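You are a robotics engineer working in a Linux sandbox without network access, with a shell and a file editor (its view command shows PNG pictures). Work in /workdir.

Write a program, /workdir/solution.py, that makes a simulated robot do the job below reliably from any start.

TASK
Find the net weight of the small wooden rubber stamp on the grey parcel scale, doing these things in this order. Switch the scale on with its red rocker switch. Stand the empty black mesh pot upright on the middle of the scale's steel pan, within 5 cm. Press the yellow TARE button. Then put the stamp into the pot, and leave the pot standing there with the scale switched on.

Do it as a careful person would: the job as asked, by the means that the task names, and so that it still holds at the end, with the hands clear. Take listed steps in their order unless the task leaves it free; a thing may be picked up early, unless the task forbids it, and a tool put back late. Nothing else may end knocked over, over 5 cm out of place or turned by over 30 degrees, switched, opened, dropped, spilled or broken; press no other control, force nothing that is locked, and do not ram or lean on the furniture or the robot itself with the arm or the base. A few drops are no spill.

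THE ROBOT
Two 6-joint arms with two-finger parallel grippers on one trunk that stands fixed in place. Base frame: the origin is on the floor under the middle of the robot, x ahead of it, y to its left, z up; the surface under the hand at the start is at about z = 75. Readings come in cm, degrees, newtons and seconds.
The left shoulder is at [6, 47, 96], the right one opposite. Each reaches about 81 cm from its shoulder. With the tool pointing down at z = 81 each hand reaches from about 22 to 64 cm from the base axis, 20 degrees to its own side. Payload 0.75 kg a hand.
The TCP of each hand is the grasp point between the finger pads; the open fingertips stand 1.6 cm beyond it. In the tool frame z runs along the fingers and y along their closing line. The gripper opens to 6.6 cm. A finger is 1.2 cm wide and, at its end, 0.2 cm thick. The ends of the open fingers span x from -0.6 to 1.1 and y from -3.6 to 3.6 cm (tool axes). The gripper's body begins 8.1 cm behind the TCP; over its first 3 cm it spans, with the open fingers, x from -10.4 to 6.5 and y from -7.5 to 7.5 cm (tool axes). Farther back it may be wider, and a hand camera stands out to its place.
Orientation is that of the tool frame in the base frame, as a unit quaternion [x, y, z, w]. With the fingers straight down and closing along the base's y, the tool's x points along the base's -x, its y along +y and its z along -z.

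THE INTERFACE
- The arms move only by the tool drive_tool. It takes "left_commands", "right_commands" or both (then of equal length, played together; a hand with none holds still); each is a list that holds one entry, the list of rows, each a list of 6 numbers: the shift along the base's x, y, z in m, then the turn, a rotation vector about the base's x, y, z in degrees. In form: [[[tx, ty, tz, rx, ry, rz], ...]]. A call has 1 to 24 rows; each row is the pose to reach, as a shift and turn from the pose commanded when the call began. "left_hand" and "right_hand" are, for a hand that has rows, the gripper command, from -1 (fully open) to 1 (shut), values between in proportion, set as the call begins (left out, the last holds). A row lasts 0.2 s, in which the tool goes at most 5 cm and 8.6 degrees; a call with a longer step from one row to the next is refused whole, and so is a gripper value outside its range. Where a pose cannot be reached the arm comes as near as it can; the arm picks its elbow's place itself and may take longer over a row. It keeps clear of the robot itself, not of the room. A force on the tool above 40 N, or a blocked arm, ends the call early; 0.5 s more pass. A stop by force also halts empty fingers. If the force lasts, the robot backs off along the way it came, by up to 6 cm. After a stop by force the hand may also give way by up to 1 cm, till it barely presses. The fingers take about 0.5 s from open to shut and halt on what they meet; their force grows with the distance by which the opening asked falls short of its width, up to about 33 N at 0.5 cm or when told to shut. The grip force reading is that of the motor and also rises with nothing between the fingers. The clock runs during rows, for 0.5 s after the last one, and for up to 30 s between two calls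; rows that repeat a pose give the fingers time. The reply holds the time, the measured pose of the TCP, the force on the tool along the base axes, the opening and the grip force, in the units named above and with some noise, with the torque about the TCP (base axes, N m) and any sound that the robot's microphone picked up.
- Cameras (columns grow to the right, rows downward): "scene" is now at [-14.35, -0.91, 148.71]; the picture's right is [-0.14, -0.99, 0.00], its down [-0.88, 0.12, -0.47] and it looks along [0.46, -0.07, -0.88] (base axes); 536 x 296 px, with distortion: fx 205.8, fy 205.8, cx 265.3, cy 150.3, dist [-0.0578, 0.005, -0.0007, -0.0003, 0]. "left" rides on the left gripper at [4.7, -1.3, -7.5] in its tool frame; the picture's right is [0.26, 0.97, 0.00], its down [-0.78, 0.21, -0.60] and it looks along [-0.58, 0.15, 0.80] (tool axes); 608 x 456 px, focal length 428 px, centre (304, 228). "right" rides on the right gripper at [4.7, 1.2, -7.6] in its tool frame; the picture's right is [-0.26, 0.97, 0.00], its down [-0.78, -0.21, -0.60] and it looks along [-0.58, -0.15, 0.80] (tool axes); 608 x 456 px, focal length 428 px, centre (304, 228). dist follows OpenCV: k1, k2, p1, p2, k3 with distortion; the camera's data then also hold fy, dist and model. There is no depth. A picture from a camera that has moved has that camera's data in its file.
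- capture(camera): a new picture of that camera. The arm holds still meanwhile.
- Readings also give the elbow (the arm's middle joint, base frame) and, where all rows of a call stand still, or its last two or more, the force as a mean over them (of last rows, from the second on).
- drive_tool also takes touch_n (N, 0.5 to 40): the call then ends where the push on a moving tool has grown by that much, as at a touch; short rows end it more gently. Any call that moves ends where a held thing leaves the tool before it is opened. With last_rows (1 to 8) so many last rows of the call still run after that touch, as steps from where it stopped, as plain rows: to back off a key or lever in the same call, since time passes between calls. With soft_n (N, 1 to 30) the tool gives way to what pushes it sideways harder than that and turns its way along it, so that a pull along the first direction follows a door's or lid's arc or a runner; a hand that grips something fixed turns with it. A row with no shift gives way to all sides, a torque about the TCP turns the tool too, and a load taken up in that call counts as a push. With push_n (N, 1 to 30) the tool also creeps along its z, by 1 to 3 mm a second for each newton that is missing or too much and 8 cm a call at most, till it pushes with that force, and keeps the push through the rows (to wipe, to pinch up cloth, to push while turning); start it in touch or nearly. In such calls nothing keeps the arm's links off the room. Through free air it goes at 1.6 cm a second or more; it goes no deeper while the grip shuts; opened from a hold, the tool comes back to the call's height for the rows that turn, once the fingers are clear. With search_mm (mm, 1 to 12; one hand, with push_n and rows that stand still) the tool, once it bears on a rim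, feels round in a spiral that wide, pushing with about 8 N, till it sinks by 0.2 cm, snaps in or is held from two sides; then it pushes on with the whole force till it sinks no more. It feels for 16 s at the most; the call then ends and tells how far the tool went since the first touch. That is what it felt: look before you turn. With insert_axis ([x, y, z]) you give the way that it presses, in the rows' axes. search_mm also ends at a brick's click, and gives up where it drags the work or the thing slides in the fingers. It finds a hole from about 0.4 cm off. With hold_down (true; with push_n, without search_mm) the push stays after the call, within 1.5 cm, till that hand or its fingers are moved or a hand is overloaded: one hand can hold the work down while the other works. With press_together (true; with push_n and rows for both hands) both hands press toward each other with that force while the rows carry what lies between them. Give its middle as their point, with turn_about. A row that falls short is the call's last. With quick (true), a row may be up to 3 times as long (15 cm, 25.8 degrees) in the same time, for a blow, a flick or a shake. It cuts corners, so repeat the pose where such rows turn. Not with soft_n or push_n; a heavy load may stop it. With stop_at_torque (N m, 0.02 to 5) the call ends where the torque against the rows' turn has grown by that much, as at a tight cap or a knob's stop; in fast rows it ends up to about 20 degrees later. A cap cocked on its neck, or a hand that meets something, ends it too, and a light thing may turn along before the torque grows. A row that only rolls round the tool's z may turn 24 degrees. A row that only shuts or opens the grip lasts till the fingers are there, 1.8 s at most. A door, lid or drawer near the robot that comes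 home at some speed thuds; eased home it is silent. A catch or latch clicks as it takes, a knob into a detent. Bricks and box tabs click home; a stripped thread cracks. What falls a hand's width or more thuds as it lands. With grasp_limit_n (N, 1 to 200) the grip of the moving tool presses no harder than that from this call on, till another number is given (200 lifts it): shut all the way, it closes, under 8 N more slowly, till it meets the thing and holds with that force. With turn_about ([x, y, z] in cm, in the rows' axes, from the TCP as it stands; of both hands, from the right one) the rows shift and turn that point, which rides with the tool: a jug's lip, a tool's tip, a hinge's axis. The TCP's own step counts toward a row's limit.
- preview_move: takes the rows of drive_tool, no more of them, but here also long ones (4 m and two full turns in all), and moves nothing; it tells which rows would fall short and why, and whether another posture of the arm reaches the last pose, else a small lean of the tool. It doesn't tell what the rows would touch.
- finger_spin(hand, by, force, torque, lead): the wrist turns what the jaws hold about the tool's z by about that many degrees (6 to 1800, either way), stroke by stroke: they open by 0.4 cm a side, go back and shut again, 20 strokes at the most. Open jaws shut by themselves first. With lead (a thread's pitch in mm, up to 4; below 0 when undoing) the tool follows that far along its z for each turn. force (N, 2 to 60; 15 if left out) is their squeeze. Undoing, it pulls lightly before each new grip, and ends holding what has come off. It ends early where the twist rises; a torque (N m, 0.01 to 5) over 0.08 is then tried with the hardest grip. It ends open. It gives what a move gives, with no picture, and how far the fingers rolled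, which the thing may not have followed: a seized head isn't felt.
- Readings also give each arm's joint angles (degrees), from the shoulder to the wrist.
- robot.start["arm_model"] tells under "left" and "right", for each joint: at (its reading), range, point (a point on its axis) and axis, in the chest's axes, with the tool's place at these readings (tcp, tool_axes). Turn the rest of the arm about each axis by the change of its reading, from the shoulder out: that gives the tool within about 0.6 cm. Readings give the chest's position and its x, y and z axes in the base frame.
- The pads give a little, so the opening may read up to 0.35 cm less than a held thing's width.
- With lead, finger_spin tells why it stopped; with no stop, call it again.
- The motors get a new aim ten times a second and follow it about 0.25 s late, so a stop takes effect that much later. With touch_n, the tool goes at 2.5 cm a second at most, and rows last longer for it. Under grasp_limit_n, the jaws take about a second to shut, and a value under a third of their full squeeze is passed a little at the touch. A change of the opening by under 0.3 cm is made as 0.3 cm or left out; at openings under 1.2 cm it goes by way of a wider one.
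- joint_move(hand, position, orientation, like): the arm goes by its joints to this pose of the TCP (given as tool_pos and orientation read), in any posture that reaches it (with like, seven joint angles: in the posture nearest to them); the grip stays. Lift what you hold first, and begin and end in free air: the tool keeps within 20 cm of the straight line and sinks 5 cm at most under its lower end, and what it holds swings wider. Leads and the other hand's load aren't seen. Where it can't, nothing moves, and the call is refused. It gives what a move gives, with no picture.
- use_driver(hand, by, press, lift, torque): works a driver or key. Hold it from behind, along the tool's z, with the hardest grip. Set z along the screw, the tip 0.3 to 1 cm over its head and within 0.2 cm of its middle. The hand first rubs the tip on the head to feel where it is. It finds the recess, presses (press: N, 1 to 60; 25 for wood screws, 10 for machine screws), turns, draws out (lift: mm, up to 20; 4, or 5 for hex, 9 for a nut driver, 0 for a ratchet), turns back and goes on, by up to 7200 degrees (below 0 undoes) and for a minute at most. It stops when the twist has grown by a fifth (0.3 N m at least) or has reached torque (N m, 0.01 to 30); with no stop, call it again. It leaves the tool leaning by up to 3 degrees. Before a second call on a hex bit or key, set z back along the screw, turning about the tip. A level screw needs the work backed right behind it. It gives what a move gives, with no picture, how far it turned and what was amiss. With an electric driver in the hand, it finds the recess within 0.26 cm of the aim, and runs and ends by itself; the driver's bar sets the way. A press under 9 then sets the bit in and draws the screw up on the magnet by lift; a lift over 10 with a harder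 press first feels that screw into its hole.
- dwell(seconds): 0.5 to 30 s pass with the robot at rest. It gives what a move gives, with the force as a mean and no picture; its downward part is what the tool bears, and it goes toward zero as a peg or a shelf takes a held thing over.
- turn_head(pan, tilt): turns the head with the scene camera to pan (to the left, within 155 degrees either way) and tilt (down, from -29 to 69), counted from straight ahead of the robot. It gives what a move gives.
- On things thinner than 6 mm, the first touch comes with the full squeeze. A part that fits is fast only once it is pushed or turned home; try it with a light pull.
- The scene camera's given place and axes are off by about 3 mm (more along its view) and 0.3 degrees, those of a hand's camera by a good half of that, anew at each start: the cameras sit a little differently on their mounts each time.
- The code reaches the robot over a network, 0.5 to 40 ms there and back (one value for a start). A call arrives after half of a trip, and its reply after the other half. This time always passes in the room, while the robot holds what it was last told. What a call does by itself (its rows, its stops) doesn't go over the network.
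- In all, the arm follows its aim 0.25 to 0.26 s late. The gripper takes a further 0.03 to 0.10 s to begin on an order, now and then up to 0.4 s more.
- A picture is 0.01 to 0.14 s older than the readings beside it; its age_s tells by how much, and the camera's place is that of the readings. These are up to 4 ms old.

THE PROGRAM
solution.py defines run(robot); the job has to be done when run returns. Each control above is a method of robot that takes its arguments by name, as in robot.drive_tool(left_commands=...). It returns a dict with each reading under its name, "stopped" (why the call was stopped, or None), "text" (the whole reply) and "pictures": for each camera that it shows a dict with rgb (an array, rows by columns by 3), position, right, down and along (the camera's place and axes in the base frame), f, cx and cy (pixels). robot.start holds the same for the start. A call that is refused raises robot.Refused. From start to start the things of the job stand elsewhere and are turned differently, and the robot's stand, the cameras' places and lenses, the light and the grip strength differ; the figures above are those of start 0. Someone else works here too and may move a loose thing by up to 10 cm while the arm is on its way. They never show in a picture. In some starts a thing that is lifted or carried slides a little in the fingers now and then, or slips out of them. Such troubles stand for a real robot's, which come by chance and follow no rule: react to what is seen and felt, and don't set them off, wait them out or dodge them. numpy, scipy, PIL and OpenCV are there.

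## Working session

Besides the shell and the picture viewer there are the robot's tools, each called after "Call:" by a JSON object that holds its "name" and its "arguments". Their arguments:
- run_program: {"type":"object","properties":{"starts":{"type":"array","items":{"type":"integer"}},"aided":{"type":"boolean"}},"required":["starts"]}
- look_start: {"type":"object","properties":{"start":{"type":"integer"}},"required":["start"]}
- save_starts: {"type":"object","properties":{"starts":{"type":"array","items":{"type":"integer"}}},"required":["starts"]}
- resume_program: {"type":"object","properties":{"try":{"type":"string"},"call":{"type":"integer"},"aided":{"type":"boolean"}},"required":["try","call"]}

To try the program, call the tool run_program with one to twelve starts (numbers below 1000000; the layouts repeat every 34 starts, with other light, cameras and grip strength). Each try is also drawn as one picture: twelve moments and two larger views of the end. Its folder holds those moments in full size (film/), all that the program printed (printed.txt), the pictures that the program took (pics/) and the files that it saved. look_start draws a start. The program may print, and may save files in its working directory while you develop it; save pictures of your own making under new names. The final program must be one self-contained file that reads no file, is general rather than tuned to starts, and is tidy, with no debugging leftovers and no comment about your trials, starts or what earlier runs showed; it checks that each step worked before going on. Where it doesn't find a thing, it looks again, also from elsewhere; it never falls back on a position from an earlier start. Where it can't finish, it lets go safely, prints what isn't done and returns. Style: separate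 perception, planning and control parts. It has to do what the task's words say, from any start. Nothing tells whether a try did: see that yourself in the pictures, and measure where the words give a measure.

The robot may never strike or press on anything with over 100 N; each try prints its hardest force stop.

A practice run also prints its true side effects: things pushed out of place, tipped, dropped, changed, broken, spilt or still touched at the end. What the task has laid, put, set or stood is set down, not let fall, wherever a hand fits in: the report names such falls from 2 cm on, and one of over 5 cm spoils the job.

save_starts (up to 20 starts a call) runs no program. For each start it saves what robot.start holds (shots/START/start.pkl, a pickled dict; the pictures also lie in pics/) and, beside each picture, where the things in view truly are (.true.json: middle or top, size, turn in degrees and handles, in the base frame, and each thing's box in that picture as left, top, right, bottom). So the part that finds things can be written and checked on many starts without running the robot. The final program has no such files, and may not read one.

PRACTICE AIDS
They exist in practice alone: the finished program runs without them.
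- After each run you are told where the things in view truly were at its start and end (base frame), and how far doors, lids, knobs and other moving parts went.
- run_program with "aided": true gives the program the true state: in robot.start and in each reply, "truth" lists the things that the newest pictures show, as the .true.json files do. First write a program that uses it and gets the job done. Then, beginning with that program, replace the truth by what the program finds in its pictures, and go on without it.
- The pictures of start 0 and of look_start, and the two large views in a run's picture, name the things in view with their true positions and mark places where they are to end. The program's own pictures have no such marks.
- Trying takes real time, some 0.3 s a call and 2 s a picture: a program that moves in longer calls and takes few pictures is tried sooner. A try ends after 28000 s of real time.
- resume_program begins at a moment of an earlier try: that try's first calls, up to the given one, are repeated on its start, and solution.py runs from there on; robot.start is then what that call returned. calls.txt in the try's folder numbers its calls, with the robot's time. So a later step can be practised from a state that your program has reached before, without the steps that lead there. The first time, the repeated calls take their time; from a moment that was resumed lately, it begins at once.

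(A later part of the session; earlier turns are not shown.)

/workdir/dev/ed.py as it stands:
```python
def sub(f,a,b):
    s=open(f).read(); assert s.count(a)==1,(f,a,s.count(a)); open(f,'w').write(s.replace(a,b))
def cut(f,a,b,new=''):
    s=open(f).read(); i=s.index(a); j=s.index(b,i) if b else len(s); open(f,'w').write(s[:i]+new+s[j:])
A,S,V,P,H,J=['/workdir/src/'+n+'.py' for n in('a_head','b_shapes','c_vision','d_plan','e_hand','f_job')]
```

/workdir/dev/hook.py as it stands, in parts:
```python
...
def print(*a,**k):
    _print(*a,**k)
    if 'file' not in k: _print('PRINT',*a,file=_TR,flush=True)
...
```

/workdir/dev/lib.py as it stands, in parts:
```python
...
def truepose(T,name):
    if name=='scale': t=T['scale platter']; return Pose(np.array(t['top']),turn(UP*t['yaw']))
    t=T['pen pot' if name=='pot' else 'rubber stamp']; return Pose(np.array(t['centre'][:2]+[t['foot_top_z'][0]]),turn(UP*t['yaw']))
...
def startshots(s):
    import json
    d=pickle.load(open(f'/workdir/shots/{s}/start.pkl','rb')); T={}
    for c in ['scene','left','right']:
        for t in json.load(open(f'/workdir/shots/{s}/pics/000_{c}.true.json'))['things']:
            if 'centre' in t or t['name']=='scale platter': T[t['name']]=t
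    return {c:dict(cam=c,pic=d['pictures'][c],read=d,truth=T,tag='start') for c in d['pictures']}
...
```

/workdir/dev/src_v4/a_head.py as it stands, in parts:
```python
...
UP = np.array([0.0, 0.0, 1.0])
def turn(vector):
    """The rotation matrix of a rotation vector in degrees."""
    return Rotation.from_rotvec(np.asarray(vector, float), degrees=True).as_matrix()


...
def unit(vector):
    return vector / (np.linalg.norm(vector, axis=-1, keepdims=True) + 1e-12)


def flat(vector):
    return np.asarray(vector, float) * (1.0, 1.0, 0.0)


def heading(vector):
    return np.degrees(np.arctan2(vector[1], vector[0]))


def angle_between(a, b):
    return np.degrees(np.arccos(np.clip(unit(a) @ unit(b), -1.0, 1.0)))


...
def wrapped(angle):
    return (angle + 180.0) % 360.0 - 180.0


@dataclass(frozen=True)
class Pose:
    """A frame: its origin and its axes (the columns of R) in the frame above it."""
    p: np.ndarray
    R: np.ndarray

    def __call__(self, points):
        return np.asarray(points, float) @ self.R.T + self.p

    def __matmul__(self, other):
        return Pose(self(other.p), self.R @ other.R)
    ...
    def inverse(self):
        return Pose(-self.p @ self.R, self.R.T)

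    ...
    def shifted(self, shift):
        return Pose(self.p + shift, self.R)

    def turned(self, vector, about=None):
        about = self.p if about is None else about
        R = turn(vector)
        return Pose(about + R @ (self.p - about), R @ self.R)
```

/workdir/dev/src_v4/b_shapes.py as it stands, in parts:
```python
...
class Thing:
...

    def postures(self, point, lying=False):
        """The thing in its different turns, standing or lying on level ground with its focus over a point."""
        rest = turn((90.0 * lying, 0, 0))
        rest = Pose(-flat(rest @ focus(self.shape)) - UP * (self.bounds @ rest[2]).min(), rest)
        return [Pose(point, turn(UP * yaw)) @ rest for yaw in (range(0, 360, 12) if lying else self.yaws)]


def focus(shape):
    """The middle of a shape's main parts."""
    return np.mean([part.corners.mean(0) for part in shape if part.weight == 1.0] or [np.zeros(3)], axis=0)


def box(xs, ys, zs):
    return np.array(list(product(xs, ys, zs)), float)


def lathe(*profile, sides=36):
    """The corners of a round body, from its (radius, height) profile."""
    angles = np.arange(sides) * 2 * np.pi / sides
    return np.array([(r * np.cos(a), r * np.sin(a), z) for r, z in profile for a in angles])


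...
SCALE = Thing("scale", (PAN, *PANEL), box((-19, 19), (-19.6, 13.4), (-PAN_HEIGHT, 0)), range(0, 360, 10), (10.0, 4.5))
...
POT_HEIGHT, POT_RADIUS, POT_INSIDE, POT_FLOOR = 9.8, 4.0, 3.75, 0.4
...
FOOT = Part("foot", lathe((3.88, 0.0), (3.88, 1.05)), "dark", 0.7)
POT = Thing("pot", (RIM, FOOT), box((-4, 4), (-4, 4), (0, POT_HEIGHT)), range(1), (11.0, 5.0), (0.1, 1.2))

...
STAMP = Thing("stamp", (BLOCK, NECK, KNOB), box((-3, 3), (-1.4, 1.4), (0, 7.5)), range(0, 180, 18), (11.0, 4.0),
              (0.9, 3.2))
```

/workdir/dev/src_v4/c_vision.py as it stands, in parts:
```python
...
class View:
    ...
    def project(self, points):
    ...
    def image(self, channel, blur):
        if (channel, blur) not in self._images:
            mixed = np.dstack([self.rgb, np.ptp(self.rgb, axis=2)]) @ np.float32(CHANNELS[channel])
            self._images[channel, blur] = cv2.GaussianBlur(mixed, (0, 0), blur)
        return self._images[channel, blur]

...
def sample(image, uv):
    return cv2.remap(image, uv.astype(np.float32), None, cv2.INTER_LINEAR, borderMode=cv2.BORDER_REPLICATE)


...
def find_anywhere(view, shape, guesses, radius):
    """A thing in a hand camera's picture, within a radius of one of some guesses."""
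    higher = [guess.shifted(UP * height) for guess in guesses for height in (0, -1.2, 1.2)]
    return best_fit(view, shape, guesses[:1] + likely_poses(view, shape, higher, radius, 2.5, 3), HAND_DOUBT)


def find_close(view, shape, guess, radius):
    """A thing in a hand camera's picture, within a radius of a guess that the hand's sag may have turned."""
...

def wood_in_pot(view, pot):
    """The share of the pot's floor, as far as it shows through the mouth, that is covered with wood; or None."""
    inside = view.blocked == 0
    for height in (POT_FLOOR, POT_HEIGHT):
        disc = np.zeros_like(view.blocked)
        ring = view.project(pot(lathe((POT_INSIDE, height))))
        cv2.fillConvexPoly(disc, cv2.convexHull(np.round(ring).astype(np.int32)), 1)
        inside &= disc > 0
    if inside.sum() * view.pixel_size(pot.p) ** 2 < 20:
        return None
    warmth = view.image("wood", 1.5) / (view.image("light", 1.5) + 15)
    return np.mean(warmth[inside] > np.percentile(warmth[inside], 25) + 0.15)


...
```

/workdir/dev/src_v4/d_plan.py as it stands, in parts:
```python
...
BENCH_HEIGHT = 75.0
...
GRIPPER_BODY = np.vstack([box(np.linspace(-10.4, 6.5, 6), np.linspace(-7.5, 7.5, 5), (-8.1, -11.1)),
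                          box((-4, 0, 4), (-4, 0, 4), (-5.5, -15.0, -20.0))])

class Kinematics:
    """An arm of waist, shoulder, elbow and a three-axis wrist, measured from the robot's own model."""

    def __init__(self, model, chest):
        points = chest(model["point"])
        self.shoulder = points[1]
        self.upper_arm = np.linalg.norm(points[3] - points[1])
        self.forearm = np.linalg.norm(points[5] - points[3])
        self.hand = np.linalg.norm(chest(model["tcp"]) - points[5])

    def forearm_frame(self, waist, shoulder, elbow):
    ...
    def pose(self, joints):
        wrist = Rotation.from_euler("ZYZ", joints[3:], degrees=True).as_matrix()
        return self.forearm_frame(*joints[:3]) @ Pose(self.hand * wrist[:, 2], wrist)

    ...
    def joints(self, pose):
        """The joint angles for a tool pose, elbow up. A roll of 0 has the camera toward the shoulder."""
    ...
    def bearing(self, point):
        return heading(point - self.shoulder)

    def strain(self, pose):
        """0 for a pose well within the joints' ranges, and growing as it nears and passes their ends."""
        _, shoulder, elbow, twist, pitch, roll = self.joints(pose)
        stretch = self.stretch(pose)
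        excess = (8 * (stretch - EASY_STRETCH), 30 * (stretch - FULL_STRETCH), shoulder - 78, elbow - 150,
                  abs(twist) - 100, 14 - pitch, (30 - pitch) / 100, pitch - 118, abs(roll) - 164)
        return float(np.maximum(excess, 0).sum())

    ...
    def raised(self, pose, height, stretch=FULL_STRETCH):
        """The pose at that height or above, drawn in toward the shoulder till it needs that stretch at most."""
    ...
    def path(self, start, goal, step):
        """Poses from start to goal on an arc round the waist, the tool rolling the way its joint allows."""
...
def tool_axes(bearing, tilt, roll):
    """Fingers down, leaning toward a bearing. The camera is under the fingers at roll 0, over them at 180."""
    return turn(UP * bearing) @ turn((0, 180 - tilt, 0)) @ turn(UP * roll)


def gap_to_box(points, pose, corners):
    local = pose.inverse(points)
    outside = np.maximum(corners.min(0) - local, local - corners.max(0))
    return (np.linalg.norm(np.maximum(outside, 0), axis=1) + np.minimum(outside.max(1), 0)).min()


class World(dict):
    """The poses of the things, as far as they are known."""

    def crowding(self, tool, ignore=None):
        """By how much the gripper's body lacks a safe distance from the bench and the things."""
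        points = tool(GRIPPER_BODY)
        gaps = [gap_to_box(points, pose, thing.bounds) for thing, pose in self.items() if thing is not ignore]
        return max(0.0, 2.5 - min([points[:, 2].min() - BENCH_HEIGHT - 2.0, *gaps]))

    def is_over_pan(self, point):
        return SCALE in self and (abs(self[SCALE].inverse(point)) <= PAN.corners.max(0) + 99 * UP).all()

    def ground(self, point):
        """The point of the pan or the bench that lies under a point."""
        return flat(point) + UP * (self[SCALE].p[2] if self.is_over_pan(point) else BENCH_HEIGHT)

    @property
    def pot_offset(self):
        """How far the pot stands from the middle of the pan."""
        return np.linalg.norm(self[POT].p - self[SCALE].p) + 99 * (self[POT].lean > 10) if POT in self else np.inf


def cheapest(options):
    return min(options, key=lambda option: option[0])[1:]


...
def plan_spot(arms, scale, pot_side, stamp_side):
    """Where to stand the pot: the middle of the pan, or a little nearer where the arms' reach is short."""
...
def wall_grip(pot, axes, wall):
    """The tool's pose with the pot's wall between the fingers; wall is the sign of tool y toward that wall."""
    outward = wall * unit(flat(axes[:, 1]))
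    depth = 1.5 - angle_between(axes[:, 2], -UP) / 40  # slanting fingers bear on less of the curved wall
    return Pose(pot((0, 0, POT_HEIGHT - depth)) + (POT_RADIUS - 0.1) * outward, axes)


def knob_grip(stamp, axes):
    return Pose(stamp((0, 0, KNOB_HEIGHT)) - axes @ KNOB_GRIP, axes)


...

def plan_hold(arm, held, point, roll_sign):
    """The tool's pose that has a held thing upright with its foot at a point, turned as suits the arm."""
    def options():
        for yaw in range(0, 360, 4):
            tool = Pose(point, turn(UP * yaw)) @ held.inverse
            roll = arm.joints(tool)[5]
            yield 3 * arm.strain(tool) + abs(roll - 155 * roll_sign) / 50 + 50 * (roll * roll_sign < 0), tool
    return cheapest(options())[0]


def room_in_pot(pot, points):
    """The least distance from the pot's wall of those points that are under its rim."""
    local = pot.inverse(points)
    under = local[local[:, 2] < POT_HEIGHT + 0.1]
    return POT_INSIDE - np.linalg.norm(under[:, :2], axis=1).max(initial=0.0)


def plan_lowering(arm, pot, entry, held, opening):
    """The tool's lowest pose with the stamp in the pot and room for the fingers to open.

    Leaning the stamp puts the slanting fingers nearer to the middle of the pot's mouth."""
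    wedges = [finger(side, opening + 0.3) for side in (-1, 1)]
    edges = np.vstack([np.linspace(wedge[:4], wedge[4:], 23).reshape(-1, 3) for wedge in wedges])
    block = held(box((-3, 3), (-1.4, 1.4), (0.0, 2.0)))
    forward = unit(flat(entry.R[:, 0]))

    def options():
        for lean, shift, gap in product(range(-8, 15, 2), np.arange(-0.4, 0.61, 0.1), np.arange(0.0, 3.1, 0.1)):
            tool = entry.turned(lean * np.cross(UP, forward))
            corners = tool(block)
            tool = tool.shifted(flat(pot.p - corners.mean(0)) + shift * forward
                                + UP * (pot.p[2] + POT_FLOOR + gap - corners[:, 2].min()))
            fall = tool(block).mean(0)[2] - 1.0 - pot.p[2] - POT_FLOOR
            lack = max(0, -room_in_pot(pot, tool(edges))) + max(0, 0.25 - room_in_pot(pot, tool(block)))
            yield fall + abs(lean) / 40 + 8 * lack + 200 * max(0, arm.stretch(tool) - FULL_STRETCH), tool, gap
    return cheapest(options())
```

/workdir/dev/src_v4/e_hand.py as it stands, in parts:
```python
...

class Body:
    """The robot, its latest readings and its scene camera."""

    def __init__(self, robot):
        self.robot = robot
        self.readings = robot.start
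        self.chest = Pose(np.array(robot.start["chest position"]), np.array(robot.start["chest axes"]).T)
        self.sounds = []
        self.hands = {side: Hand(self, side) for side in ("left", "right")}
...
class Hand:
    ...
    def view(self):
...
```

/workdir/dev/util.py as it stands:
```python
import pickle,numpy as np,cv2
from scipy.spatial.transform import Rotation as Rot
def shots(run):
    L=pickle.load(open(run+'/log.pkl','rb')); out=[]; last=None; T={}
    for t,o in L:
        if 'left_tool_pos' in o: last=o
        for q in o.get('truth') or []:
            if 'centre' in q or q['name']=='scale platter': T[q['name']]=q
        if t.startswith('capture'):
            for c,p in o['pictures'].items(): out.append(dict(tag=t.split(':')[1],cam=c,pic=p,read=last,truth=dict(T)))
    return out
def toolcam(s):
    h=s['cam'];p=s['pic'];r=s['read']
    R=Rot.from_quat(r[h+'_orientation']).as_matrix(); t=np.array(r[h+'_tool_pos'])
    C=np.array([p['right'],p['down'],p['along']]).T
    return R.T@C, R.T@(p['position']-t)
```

```bash
cd /workdir; python3 - <<'E'
import sys; sys.path.insert(0,'dev')
from ed import *
# shapes
cut(S,'    def postures(self','def focus(','''    def rest(self, lying):
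        """The thing standing or lying on level ground, with its focus over the origin."""
        axes = turn((90.0 * lying, 0, 0))
        return Pose(-flat(axes @ focus(self.shape)) - UP * (self.bounds @ axes[2]).min(), axes)

    def postures(self, point, lying=False):
        """The thing in its different turns, at rest on a point."""
        yaws = range(0, 360, 12) if lying else self.yaws
        return [Pose(point, turn(UP * yaw)) @ self.rest(lying) for yaw in yaws]

    def underside(self, pose):
        """The point on which the thing rests in a pose."""
        return pose(self.rest(is_lying(pose)).inverse.p)


def is_lying(pose):
    return pose.lean > 45


''')
sub(S,'(11.0, 5.0), (0.1, 1.2))','(11.0, 5.0), (0.1, 1.5))')
# vision
sub(V,'def wood_in_pot(','''def is_wrong_way_round(view, pot):
    """Whether a lying pot's pose has the mouth at the darker end, where the foot is."""
    foot, mouth = (sample(view.image("black", 0.6), view.project(pot(lathe((1, z), (2, z), (3, z))))[None]).mean()
                   for z in (POT_FLOOR, POT_HEIGHT))
    return mouth > foot


def find_at_rest(view, thing, point, radius):
    """A thing in a hand camera's picture, standing or lying within a radius of a point."""
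    ways = (False,) if thing is SCALE else (False, True)
    fit = max((find_anywhere(view, thing.shape, thing.postures(point, lying), radius) for lying in ways),
              key=lambda fit: fit.score)
    if thing is POT and is_lying(fit.pose) and is_wrong_way_round(view, fit.pose):
        return find_close(view, POT.shape, fit.pose.turned(180 * UP, fit.pose(focus(POT.shape))), 1.5)
    return fit


def wood_in_pot(''')
# planning
sub(P,'''

class Kinematics:''','''
OPEN_FINGERS = np.vstack([box((0,), (-4.7, 4.7), (-1.5,)), box((-2.5, 2.5), (-8, 8), (-5,))])


class Kinematics:''')
cut(P,'class World(dict):','    def is_over_pan','''class World(dict):
    """The poses of the things, as far as they are known."""

    def _gap(self, points, ignore):
        return min(gap_to_box(points, pose, thing.bounds) for thing, pose in self.items() if thing is not ignore)

    def crowding(self, tool, ignore=None):
        """By how much the gripper's body lacks a safe distance from the bench and the things."""
        points = tool(GRIPPER_BODY)
        gap = self._gap(points, ignore) if self else np.inf
        return max(0.0, 2.5 - min(points[:, 2].min() - BENCH_HEIGHT - 2.0, gap))

    def has_room(self, tool, ignore):
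        """Whether the gripper and its open fingers just stay clear of the bench and the things."""
        points = tool(np.vstack([GRIPPER_BODY, OPEN_FINGERS]))
        return min(points[:, 2].min() - BENCH_HEIGHT, self._gap(points, ignore)) > 1.5

''')
sub(P,'''    depth = 1.5 - angle_between(axes[:, 2], -UP) / 40  # slanting fingers bear on less of the curved wall
''','''    depth = 1.5 - angle_between(axes[:, 2], -pot.R[:, 2]) / 40  # slanting fingers bear on less of the curved wall
''')
cut(P,'def plan_hold(','def room_in_pot','''def plan_hold(arm, held, point, roll_sign):
    """The tool's pose that has a held frame level at a point, turned as suits the arm."""
    def options():
        for yaw in range(0, 360, 4):
            tool = Pose(point, turn(UP * yaw)) @ held.inverse
            roll = arm.joints(tool)[5]
            yield 3 * arm.strain(tool) + abs(roll - 155 * roll_sign) / 50 + 50 * (roll * roll_sign < 0), tool
    return cheapest(options())[0]


def lying_grip(pose, thing, tilt, wall=0, swing=0, roll=0):
    """The tool's pose at a lying thing's knob or mouth, the fingers leaning toward its foot."""
    axes = tool_axes(heading(-pose.R[:, 2]) + swing, tilt, roll)
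    return knob_grip(pose, axes) if thing is STAMP else wall_grip(pose, axes, wall).shifted(-0.4 * UP)


def back_grip(pot, roll):
    """The open fingertips astride a lying pot, which is too wide for them to lift."""
    return Pose(pot((0, 0, 4.4)) + 3.9 * UP, tool_axes(heading(-pot.R[:, 2]), 0, roll))


def before(grip, pose):
    """The pose over which the tool looks at a thing before it takes a grip: off the top end of a lying one."""
    return grip(pose).shifted(4.0 * flat(pose.R[:, 2]))


def grip_cost(arm, world, thing, pose, grip):
    tools = [grip(pose)] + [before(grip, pose).shifted(UP * height) for height in thing.looks]
    return sum(3 * arm.strain(tool) + world.crowding(tool, thing) / 2 + 20 * (not world.has_room(tool, thing))
               for tool in tools)


def righting_grips(thing):
    """Grips on a lying thing that slant enough for the gripper to stay off the ground when it stands."""
    ways = [(35, 0)] if thing is STAMP else product((40, 35), (-1, 1))
    return [partial(lying_grip, thing=thing, tilt=tilt, wall=wall) for tilt, wall in ways]


def plan_righting(arm, world, thing):
    """A grip with which to stand a lying thing up; None if it lies the wrong way for that."""
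    options = [(grip_cost(arm, world, thing, world[thing], grip), grip) for grip in righting_grips(thing)]
    cost, grip = min(options, key=lambda option: option[0])
    return grip if cost < 4.0 else None


def plan_relaying(arm, world):
    """A grip from above with which to lay the stamp down another way."""
    grips = [partial(lying_grip, thing=STAMP, tilt=tilt, swing=swing, roll=180)
             for tilt, swing in product(range(-20, 21, 10), (0, -25, 25))]
    return min(grips, key=lambda grip: grip_cost(arm, world, STAMP, world[STAMP], grip)
               + (abs(grip.keywords["tilt"]) + abs(grip.keywords["swing"])) / 30)


def plan_dragging(arm, world):
    """A grip on the lying pot's back, a shift away from the scale, and a turn after which it can be stood up."""
    pot, scale = world[POT], world[SCALE]
    middle = pot(focus(POT.shape))
    away = flat(middle - scale(np.clip(scale.inverse(middle), SCALE.bounds.min(0), SCALE.bounds.max(0))))
    shift = unit(away) * max(0.0, 10.0 - np.linalg.norm(away))

    def options():
        for angle in range(-150, 151, 15):
            after = pot.turned(angle * UP, middle).shifted(shift)
            cost = min(grip_cost(arm, world, POT, after, grip) for grip in righting_grips(POT)) + abs(angle) / 150
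            for grip in (partial(back_grip, roll=roll) for roll in (0, 180)):
                rolls = arm.joints(grip(pot))[5] - np.array([0, angle])
                yield cost + max(0.0, abs(rolls).max() - 150), grip, shift, angle
    return cheapest(options())


''')
E
cat dev/c10.py | head -40
```

```text
from lib import *
import time
for k in range(24):
    s=startshots(k)['scene']; st=s['read']; T=s['truth']
    arms={h:Kinematics(st['arm_model'][h],Pose(np.array(st['chest position']),np.array(st['chest axes']).T)) for h in('left','right')}
    w=World({SCALE:truepose(T,'scale'),POT:truepose(T,'pot'),STAMP:truepose(T,'stamp')}); t0=time.time(); o=f'{k} '
    def desc(h,tool,hs=(0,)):
        q=arms[h].joints(tool); return '%s t%.0f e%.0f p%.0f r%.0f s%.1f c%.1f'%(h[0],180-tool.lean,q[2],q[4],q[5],sum(arms[h].strain(tool.shifted(UP*z)) for z in hs),w.crowding(tool,ign))
    spot=plan_spot(arms,w[SCALE],'right','left'); o+=f'spot {(spot-w[SCALE].p)[:2]}'
    grips = [partial(wall_grip, wall=wall) for wall in (-1, 1)]
    ign=POT; g=plan_transfer(arms['right'],w,POT,grips,spot+2.5*UP); tool=g(w[POT]); held=tool.inverse@w[POT]
    e=plan_hold(arms['right'],held,spot+2.5*UP,np.sign(arms['right'].joints(tool)[5]))
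    l=arms['right'].leaned_into_reach(e,spot+2.5*UP)
    o+=' pot '+desc('right',tool,(0,11))+' / '+desc('right',e)+' lean %.0f'%(l@held).lean
    w[POT]=Pose(spot,np.eye(3))
    ign=STAMP; g=plan_transfer(arms['left'],w,STAMP,[knob_grip],spot+10.8*UP); tool=g(w[STAMP]); held=tool.inverse@w[STAMP]
    e=plan_hold(arms['left'],held,spot+10.8*UP,np.sign(arms['left'].joints(tool)[5]))
    low,gap=plan_lowering(arms['left'],w[POT],e,held,2.5)
    o+=' | stamp '+desc('left',tool,(0,11))+' / '+desc('left',e)+' entry lean %.0f gap %.1f lean %.0f fall %.1f'%((arms['left'].leaned_into_reach(e,spot+10.8*UP)@held).lean,gap,(low@held).lean,(low@held).p[2]-spot[2]-.4)
    print(o,'%.0fs'%(time.time()-t0))
```

```bash
cd /workdir; cat > dev/c25.py <<'E'
from lib import *
rng=np.random.default_rng(0)
def pathinfo(arm,a,b):
    ps=arm.path(a,b,2.0); q=np.array([arm.joints(p) for p in ps]); 
    return ps,'[pmin%.0f tw%.0f r%.0f..%.0f dq%.0f s%.1f]'%(q[:,4].min(),abs(q[:,3]).max(),q[0,5],q[-1,5],abs(wrapped(np.diff(q,axis=0))).max(),max(arm.strain(p) for p in ps))
def desc(arm,t): q=arm.joints(t); return 't%.0f e%.0f tw%.0f p%.0f r%.0f s%.1f'%(180-t.lean,q[2],q[3],q[4],q[5],arm.strain(t))
for th,side in ((POT,'right'),(STAMP,'left')):
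  for k in range(0,24,2):
    s=startshots(k)['scene']; st=s['read']; T=s['truth']
    arms={h:Kinematics(st['arm_model'][h],Pose(np.array(st['chest position']),np.array(st['chest axes']).T)) for h in('left','right')}
    arm=arms[side]
    w=World({SCALE:truepose(T,'scale'),POT:truepose(T,'pot'),STAMP:truepose(T,'stamp')})
    spot=plan_spot(arms,w[SCALE],'right','left'); home=w[th].p
    if th is STAMP: w[POT]=Pose(spot,np.eye(3))
    goal=spot if th is POT else home
    while 1:
        p=w.ground(home+(spot-home)*rng.uniform(0,.8)+rng.normal(0,4,3))
        pose=Pose(p,turn(UP*rng.uniform(0,360)))@th.rest(True)
        c=pose(th.bounds)
        if all(w.ground(x)[2]==p[2] for x in c) and w._gap(c+.5*UP,th)>.2: break
    w[th]=pose; o='%s %d z%.0f d%.0f sw%.0f '%(th.name,k,p[2],np.linalg.norm(flat(p-arm.shoulder)),wrapped(heading(-pose.R[:,2])-arm.bearing(p)))
    g=plan_righting(arm,w,th)
    if g is None:
        if th is POT:
            g,shift,ang=plan_dragging(arm,w); o+='DRAG %s %s %d '%(desc(arm,g(pose)),shift[:2],ang)
            w[th]=pose=pose.turned(ang*UP,pose(focus(POT.shape))).shifted(shift)
        else:
            g=plan_relaying(arm,w); t=g(pose); o+='RELAY %s c%.1f '%(desc(arm,t),grip_cost(arm,w,th,pose,g)); held=t.inverse@pose
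            e=plan_hold(arm,held@th.rest(True).inverse,home,np.sign(arm.joints(t)[5])); w[th]=pose=e@held; o+='-> '+desc(arm,e)+' '
        g=plan_righting(arm,w,th)
        if g is None: print(o,'FAIL',[round(grip_cost(arm,w,th,pose,g),1) for g in righting_grips(th)]); continue
    t=g(pose); held=t.inverse@pose; sg=np.sign(arm.joints(t)[5])
    e=plan_hold(arm,held,flat(goal)+UP*(w[SCALE].p[2]+5.5),sg); up=arm.raised(t,e.p[2]); ps,info=pathinfo(arm,up,e)
    low=min((p@held)(th.bounds)[:,2].min() for p in ps)
    f=plan_hold(arm,held,goal+1.5*UP,sg)
    print(o,'pick',desc(arm,t),'c%.1f'%grip_cost(arm,w,th,pose,g),info,'low%.1f'%low,'place',desc(arm,f),pathinfo(arm,e,f)[1][:12],'room',w.has_room(f.shifted(-1.5*UP),th))
E
cd dev; time python3 c25.py
```

```text
pot 0 z81 d54 sw-23  pick t35 e82 tw-39 p30 r63 s0.0 c0.0 [pmin29 tw58 r48..106 dq6 s0.0] low83.0 place t55 e69 tw66 p34 r95 s0.0 [pmin32 tw66 room True
pot 2 z81 d58 sw19  pick t35 e70 tw31 p32 r-50 s0.0 c0.0 [pmin30 tw63 r-39..-98 dq5 s0.0] low83.0 place t55 e79 tw-72 p30 r-88 s0.0 [pmin30 tw72 room True
pot 4 z75 d45 sw-44  pick t40 e112 tw-84 p32 r131 s0.0 c0.0 [pmin20 tw47 r84..156 dq5 s0.1] low86.3 place t50 e75 tw28 p15 r148 s0.2 [pmin15 tw28 room True
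pot 6 z75 d44 sw-145 DRAG t0 e96 tw-0 p51 r141 s0.0 [-2.95 -5.03] 45  pick t40 e100 tw-41 p63 r143 s0.0 c0.0 [pmin28 tw36 r125..151 dq7 s0.0] low86.2 place t50 e60 tw19 p21 r157 s0.1 [pmin21 tw23 room True
pot 8 z75 d45 sw-52  pick t40 e110 tw-75 p37 r130 s0.0 c0.0 [pmin24 tw62 r92..97 dq7 s0.1] low86.2 place t50 e99 tw72 p32 r81 s0.0 [pmin30 tw72 room True
pot 10 z75 d51 sw-65 DRAG t0 e54 tw-0 p70 r60 s0.0 [ 0.57 -3.23] 15  pick t35 e98 tw-61 p32 r106 s0.0 c0.3 [pmin15 tw37 r74..145 dq7 s0.1] low86.2 place t55 e70 tw66 p32 r95 s0.0 [pmin15 tw66 room True
pot 12 z75 d60 sw-117 DRAG t0 e30 tw-0 p82 r112 s0.9 [ 1.4  -8.84] 75  pick t35 e84 tw-52 p27 r81 s0.0 c0.1 [pmin25 tw29 r53..152 dq5 s0.1] low86.5 place t55 e50 tw17 p19 r160 s0.1 [pmin19 tw23 room True
pot 14 z75 d43 sw-176 DRAG t0 e102 tw-0 p49 r-4 s0.0 [ 0.   -4.42] -45  pick t40 e70 tw15 p90 r-162 s0.0 c0.0 [pmin19 tw22 r-155..-154 dq10 s4.0] low85.7 place t50 e77 tw-42 p17 r-130 s0.1 [pmin17 tw42 room True
pot 16 z81 d63 sw-16  pick t40 e59 tw-31 p31 r46 s0.0 c0.0 [pmin23 tw22 r35..156 dq6 s0.1] low83.1 place t50 e68 tw25 p18 r150 s0.1 [pmin18 tw25 room True
pot 18 z81 d66 sw85 DRAG t0 e0 tw0 p101 r-80 s8.0 [ 0.   -0.03] -45  pick t40 e54 tw41 p44 r-70 s0.0 c0.0 [pmin29 tw33 r-57..-157 dq6 s0.1] low86.3 place t50 e56 tw-22 p23 r-153 s0.1 [pmin23 tw22 room True
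pot 20 z75 d55 sw-129 DRAG t0 e62 tw-0 p66 r124 s0.0 [ 2.9  -5.69] 90  pick t35 e89 tw-55 p24 r83 s0.1 c0.2 [pmin20 tw29 r52..148 dq5 s0.1] low86.4 place t55 e63 tw37 p15 r138 s0.2 [pmin15 tw37 room True
pot 22 z81 d64 sw39  pick t40 e63 tw44 p40 r-74 s0.0 c0.0 [pmin28 tw35 r-60..-156 dq6 s0.0] low86.3 place t50 e57 tw-23 p23 r-151 s0.1 [pmin23 tw23 room True
stamp 0 z81 d47 sw69 RELAY t20 e81 tw-24 p59 r104 s0.0 c20.5 -> t20 e108 tw-15 p53 r154 s0.0  FAIL [159.6]
stamp 2 z75 d54 sw-155 RELAY t20 e71 tw-1 p34 r2 s0.0 c0.0 -> t20 e46 tw-9 p85 r154 s0.1  FAIL [np.float64(20.8)]
stamp 4 z75 d40 sw112 RELAY t0 e94 tw0 p44 r64 s0.0 c0.0 -> t0 e109 tw0 p37 r157 s0.0  FAIL [np.float64(87.9)]
stamp 6 z75 d49 sw12 RELAY t10 e91 tw4 p36 r163 s0.0 c0.0 -> t10 e120 tw8 p21 r155 s0.1  FAIL [194.3]
stamp 8 z75 d38 sw-108 RELAY t0 e99 tw-0 p42 r-68 s0.0 c0.0 -> t0 e103 tw-0 p40 r-156 s0.0  FAIL [44.1]
stamp 10 z81 d56 sw60 RELAY t0 e50 tw0 p72 r118 s0.0 c42.1 -> t0 e88 tw0 p47 r155 s0.0  FAIL [np.float64(21.4)]
stamp 12 z75 d42 sw169 RELAY t0 e85 tw0 p49 r10 s0.0 c0.0 -> t0 e107 tw0 p38 r156 s0.0  FAIL [57.6]
stamp 14 z75 d35 sw-170 RELAY t0 e103 tw-0 p40 r-9 s0.0 c0.0 -> t0 e126 tw-0 p29 r-155 s0.0  FAIL [109.3]
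stamp 16 z75 d36 sw-136  pick t35 e75 tw-18 p80 r156 s0.0 c0.0 [pmin40 tw82 r150..58 dq14 s0.0] low86.1 place t55 e95 tw56 p73 r40 s0.0 [pmin45 tw82 room False
stamp 18 z81 d54 sw-73  pick t35 e62 tw-38 p67 r106 s0.0 c0.0 [pmin34 tw78 r97..64 dq11 s0.0] low85.3 place t55 e79 tw56 p75 r49 s0.0 [pmin46 tw78 room False
stamp 20 z81 d54 sw157 RELAY t20 e67 tw-12 p45 r32 s0.0 c0.7 -> t20 e107 tw-14 p54 r155 s0.0  pick t35 e134 tw94 p31 r-151 s0.0 c0.0 [pmin15 tw92 r-92..-55 dq17 s0.1] low85.4 place t55 e108 tw-52 p72 r-31 s0.0 [pmin37 tw92 room True
stamp 22 z75 d49 sw163 RELAY t10 e74 tw-4 p44 r20 s0.0 c0.0 -> t10 e106 tw-7 p47 r156 s0.0  FAIL [25.4]
real	0m2.525s
user	0m2.190s
sys	0m0.142s
```

```bash
cd /workdir; python3 - <<'E'
import sys; sys.path.insert(0,'dev')
from ed import *
sub(P,'box((-2.5, 2.5), (-8, 8), (-5,))','box((-2.5, 2.5), (-7, 7), (-5,))')
cut(P,'def plan_hold(','def lying_grip','')
cut(P,'def righting_grips(','def plan_dragging','''def plan_righting(arm, world, thing, pose):
    """The cost and the best of the grips on a lying thing that slant enough for it to be stood up."""
    def options():
        for tilt, wall in [(35, 0)] if thing is STAMP else product((40, 35), (-1, 1)):
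            grip = partial(lying_grip, thing=thing, tilt=tilt, wall=wall)
            yield grip_cost(arm, world, thing, pose, grip) + (40 - tilt) / 10, grip
    return min(options(), key=lambda option: option[0])


def plan_relaying(arm, world):
    """A grip from above with which to lay the stamp down another way."""
    def options():
        for tilt, swing, roll in product(range(-30, 31, 10), (0, -25, 25), (0, 180)):
            grip = partial(lying_grip, thing=STAMP, tilt=tilt, swing=swing, roll=roll)
            yield grip_cost(arm, world, STAMP, world[STAMP], grip) + (abs(tilt) + abs(swing)) / 30, grip
    return cheapest(options())[0]


''')
sub(P,'''cost = min(grip_cost(arm, world, POT, after, grip) for grip in righting_grips(POT)) + abs(angle) / 150''','''cost = plan_righting(arm, world, POT, after)[0] + abs(angle) / 150''')
sub(P,'def room_in_pot(','''def plan_hold(arm, world, load, point, now):
    """The tool's pose that has its load over a point as it is to rest there, turned as suits the arm."""
    rest, last_roll = load.thing.rest(load.lying), arm.joints(now)[5]

    def options():
        for yaw in range(0, 360, 4):
            pose = Pose(point, turn(UP * yaw)) @ rest
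            tool = pose @ load.held.inverse
            roll = arm.joints(tool)[5]
            cost = 3 * arm.strain(tool) + 5 * world.crowding(tool, load.thing) + abs(abs(roll) - 155) / 50
            cost += abs(roll - last_roll) / 400 + max(0.0, abs(roll - last_roll) - 170) / 4
            yield cost + (3 * plan_righting(arm, world, load.thing, pose)[0] if load.lying else 0), tool
    return cheapest(options())[0]


def room_in_pot(''')
cut(H,'@dataclass\nclass Load:','class Body:','')
sub(P,'def cheapest(options):','''@dataclass
class Load:
    """A thing in a hand."""
    thing: Thing
    held: Pose  # in the tool frame
    home: np.ndarray  # a free place to set it down on
    lying: bool  # whether it is to be set down on its side


def cheapest(options):''')
s=open('dev/c25.py').read()
s=s.replace("g=plan_righting(arm,w,th)","c,g=plan_righting(arm,w,th,pose); g=g if c<4 else None")
s=s.replace("e=plan_hold(arm,held@th.rest(True).inverse,home,np.sign(arm.joints(t)[5])); w[th]=pose=e@held; o+='-> '+desc(arm,e)+' '","e=plan_hold(arm,w,Load(th,held,home,True),home+1.5*UP,t).shifted(-1.5*UP); w[th]=pose=e@held; o+='-> '+desc(arm,e)+' '")
s=s.replace("[round(grip_cost(arm,w,th,pose,g),1) for g in righting_grips(th)]","c")
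s=s.replace("e=plan_hold(arm,held,flat(goal)+UP*(w[SCALE].p[2]+5.5),sg);","f=plan_hold(arm,w,Load(th,held,home,False),goal+1.5*UP,t); e=f.shifted(UP*(w[SCALE].p[2]+4-goal[2]));")
s=s.replace("    f=plan_hold(arm,held,goal+1.5*UP,sg)\n","")
s=s.replace("for th,side in ((POT,'right'),(STAMP,'left')):\n  for k in range(0,24,2):","for th,side in ((POT,'right'),(STAMP,'left')):\n  for k in range(0,24,1+2*(th is POT)):")
open('dev/c25.py','w').write(s)
E
cd dev; time python3 c25.py
```

```text
pot 0 z81 d54 sw-23  pick t40 e85 tw-53 p27 r77 s0.0 c0.1 [pmin21 tw34 r55..146 dq6 s0.1] low83.0 place t50 e76 tw37 p16 r136 s0.1 [pmin16 tw37 room True
pot 3 z75 d34 sw-130  pick t40 e80 tw-25 p80 r151 s0.0 c0.0 [pmin33 tw61 r141..96 dq11 s0.0] low84.7 place t50 e97 tw71 p31 r84 s0.0 [pmin31 tw71 room True
pot 6 z75 d49 sw-67 DRAG t0 e64 tw-0 p65 r61 s0.0 [ 0.17 -0.3 ] 30  pick t40 e106 tw-87 p26 r123 s0.0 c0.1 [pmin25 tw43 r72..161 dq5 s0.1] low86.5 place t50 e60 tw19 p21 r157 s0.1 [pmin21 tw19 room True
pot 9 z75 d45 sw-68  pick t40 e102 tw-59 p48 r130 s0.0 c0.0 [pmin21 tw44 r103..154 dq8 s0.1] low86.2 place t50 e73 tw29 p16 r146 s0.1 [pmin16 tw29 room True
pot 12 z75 d60 sw-117 DRAG t0 e30 tw-0 p82 r112 s0.9 [ 1.4  -8.84] 75  pick t40 e86 tw-68 p26 r97 s0.0 c0.1 [pmin32 tw37 r61..159 dq5 s0.2] low86.5 place t50 e45 tw19 p28 r156 s0.1 [pmin28 tw19 room True
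pot 15 z75 d38 sw-177 DRAG t0 e112 tw-0 p45 r-4 s0.0 [-2.96 -0.73] 45  pick t40 e89 tw-19 p79 r160 s0.0 c0.0 [pmin31 tw20 r151..163 dq5 s2.5] low86.0 place t50 e49 tw16 p26 r160 s0.0 [pmin26 tw16 room True
pot 18 z81 d66 sw85 DRAG t0 e0 tw0 p101 r-80 s8.0 [ 0.   -0.03] -45  pick t40 e54 tw41 p44 r-70 s0.0 c0.0 [pmin29 tw33 r-57..-157 dq6 s0.1] low86.3 place t50 e56 tw-22 p23 r-153 s0.1 [pmin23 tw22 room True
pot 21 z75 d42 sw-129 DRAG t0 e98 tw-0 p50 r-57 s0.0 [ 1.18 -3.07] -105  pick t40 e71 tw21 p87 r-153 s0.0 c0.0 [pmin33 tw54 r-145..-107 dq12 s0.0] low85.8 place t50 e83 tw-62 p30 r-97 s0.0 [pmin30 tw62 room True
stamp 0 z81 d51 sw-83  pick t35 e64 tw-36 p72 r115 s0.0 c0.0 [pmin80 tw49 r107..-44 dq6 s0.0] low85.4 place t55 e107 tw-51 p73 r-32 s0.0 [pmin73 tw51 room True
stamp 1 z75 d32 sw-140 RELAY t0 e111 tw-0 p36 r143 s0.0 c0.0 -> t0 e119 tw-0 p32 r145 s0.0  pick t35 e94 tw-15 p72 r164 s0.0 c0.0 [pmin57 tw65 r158..48 dq12 s0.0] low85.6 place t55 e135 tw78 p57 r21 s0.0 [pmin57 tw78 room True
stamp 2 z75 d54 sw-155 RELAY t20 e69 tw15 p38 r-37 s0.0 c0.2 -> t20 e51 tw12 p81 r-148 s0.0  pick t35 e95 tw-63 p30 r104 s0.0 c0.0 [pmin45 tw54 r74..-66 dq7 s0.0] low85.3 place t55 e62 tw-55 p80 r-56 s0.0 [pmin80 tw55 room True
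stamp 3 z81 d47 sw-64  pick t35 e91 tw-45 p53 r112 s0.0 c0.0 [pmin65 tw51 r100..-50 dq6 s0.0] low85.4 place t55 e97 tw-54 p74 r-38 s0.0 [pmin74 tw54 room True
stamp 4 z75 d40 sw112 RELAY t0 e95 tw0 p44 r-115 s0.0 c0.0 -> t0 e106 tw-0 p38 r53 s0.0  pick t35 e119 tw-71 p35 r135 s0.0 c0.0 [pmin52 tw65 r98..-54 dq7 s0.0] low85.4 place t55 e115 tw-75 p58 r-35 s0.0 [pmin58 tw75 room True
stamp 5 z75 d40 sw-113 RELAY t0 e95 tw-0 p44 r91 s0.0 c0.2 -> t0 e89 tw-0 p47 r102 s0.0  pick t35 e64 tw-23 p83 r146 s0.0 c0.0 [pmin41 tw80 r139..59 dq14 s0.0] low85.7 place t55 e120 tw98 p46 r32 s0.0 [pmin46 tw98 room True
stamp 6 z75 d49 sw-122 RELAY t0 e68 tw-0 p57 r124 s0.0 c0.0 -> t0 e101 tw-0 p41 r152 s0.0  pick t35 e70 tw-12 p85 r163 s0.0 c0.0 [pmin79 tw52 r158..49 dq9 s0.0] low85.6 place t55 e102 tw55 p72 r36 s0.0 [pmin72 tw55 room True
stamp 7 z75 d51 sw179 RELAY t10 e70 tw-6 p47 r-148 s0.0 c0.0 -> t10 e61 tw-3 p70 r-13 s0.0  pick t35 e97 tw64 p30 r-107 s0.0 c0.0 [pmin44 tw54 r-75..-65 dq10 s0.0] low85.3 place t55 e66 tw-55 p78 r-55 s0.0 [pmin78 tw55 room True
stamp 8 z75 d43 sw-158 RELAY t0 e82 tw0 p50 r4 s0.0 c0.2 -> t0 e102 tw0 p40 r156 s0.0  pick t35 e116 tw74 p33 r-131 s0.0 c0.0 [pmin43 tw52 r-92..-53 dq10 s0.0] low85.4 place t55 e93 tw-55 p74 r-41 s0.0 [pmin74 tw55 room True
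stamp 9 z75 d29 sw-135  pick t35 e95 tw-18 p71 r160 s0.0 c0.0 [pmin44 tw78 r153..53 dq13 s0.0] low85.9 place t55 e136 tw99 p51 r20 s0.0 [pmin50 tw99 room True
stamp 10 z81 d57 sw-66  pick t35 e60 tw-39 p63 r98 s0.0 c0.0 [pmin74 tw54 r90..-60 dq6 s0.0] low85.4 place t55 e79 tw-56 p75 r-49 s0.0 [pmin75 tw56 room True
stamp 11 z75 d67 sw162 RELAY t30 e24 tw6 p47 r-12 s2.9 c71.5 -> t30 e49 tw-30 p74 r114 s0.0  pick t35 e70 tw45 p51 r-104 s0.0 c0.2 [pmin63 tw54 r-88..-73 dq8 s0.0] low85.5 place t55 e50 tw-55 p81 r-63 s0.0 [pmin81 tw55 room True
stamp 12 z75 d47 sw-61  pick t35 e92 tw-52 p46 r118 s0.0 c0.0 [pmin55 tw52 r97..51 dq8 s0.0] low85.7 place t55 e97 tw55 p73 r39 s0.0 [pmin73 tw55 room True
stamp 13 z81 d44 sw56 RELAY t10 e95 tw12 p48 r108 s0.0 c21.4 -> t10 e75 tw-11 p58 r-60 s0.0  pick t35 e62 tw-30 p78 r134 s0.0 c0.0 [pmin45 tw79 r124..-63 dq6 s0.0] low85.3 place t55 e111 tw-97 p44 r-38 s0.0 [pmin44 tw97 room True
stamp 14 z75 d33 sw90 RELAY t0 e114 tw0 p34 r-95 s0.0 c0.0 -> t0 e116 tw0 p34 r-148 s0.0  pick t35 e90 tw14 p75 r-164 s0.0 c0.0 [pmin79 tw47 r-159..-42 dq9 s0.0] low85.3 place t55 e112 tw-50 p72 r-28 s0.0 [pmin72 tw50 room True
stamp 15 z75 d48 sw113 RELAY t0 e71 tw0 p55 r-115 s0.0 c0.0 -> t0 e99 tw0 p42 r-53 s0.0  pick t35 e112 tw67 p36 r-128 s0.0 c0.0 [pmin47 tw53 r-95..-54 dq10 s0.0] low85.6 place t55 e92 tw-56 p73 r-42 s0.0 [pmin73 tw56 room True
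stamp 16 z75 d44 sw-84  pick t35 e84 tw-40 p61 r128 s0.0 c0.0 [pmin42 tw72 r114..58 dq12 s0.0] low85.7 place t55 e117 tw86 p52 r34 s0.0 [pmin52 tw86 room True
stamp 17 z81 d55 sw103 RELAY t30 e48 tw31 p73 r78 s0.0 c25.8 -> t30 e99 tw-46 p44 r-61 s0.0  pick t35 e110 tw-73 p30 r123 s0.0 c0.0 [pmin46 tw53 r85..-57 dq7 s0.0] low85.3 place t55 e85 tw-55 p75 r-46 s0.0 [pmin75 tw55 room True
stamp 18 z81 d45 sw43  pick t35 e107 tw57 p36 r-105 s0.0 c0.0 [pmin43 tw54 r-85..-60 dq7 s0.0] low85.4 place t55 e79 tw-56 p75 r-49 s0.0 [pmin75 tw56 room True
stamp 19 z75 d39 sw-127 RELAY t0 e96 tw-0 p43 r-75 s0.0 c0.2 -> t0 e117 tw-0 p33 r-155 s0.0  pick t35 e129 tw-82 p33 r146 s0.0 c0.0 [pmin34 tw64 r98..50 dq11 s0.0] low85.3 place t55 e124 tw75 p58 r29 s0.0 [pmin58 tw75 room True
stamp 20 z75 d44 sw88 RELAY t10 e90 tw-14 p43 r77 s0.0 c0.0 -> t10 e116 tw-14 p39 r130 s0.0  pick t35 e134 tw94 p31 r-151 s0.0 c0.0 [pmin40 tw49 r-92..-45 dq11 s0.0] low85.5 place t55 e108 tw-52 p72 r-31 s0.0 [pmin72 tw52 room True
stamp 21 z75 d46 sw6 RELAY t0 e87 tw0 p48 r-6 s0.0 c0.0 -> t0 e82 tw-0 p50 r111 s0.0  pick t35 e65 tw-29 p77 r136 s0.0 c0.0 [pmin54 tw67 r126..61 dq10 s0.0] low85.9 place t55 e102 tw76 p56 r44 s0.0 [pmin56 tw76 room True
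stamp 22 z75 d37 sw-57  pick t35 e116 tw-64 p39 r135 s0.0 c0.0 [pmin57 tw55 r103..-50 dq7 s0.0] low85.4 place t55 e108 tw-60 p67 r-35 s0.0 [pmin67 tw60 room True
stamp 23 z75 d39 sw-52  pick t35 e115 tw-68 p36 r132 s0.0 c0.0 [pmin54 tw66 r98..-57 dq7 s0.0] low85.6 place t55 e110 tw-76 p57 r-38 s0.0 [pmin57 tw76 room True
real	0m4.263s
user	0m3.795s
sys	0m0.096s
```

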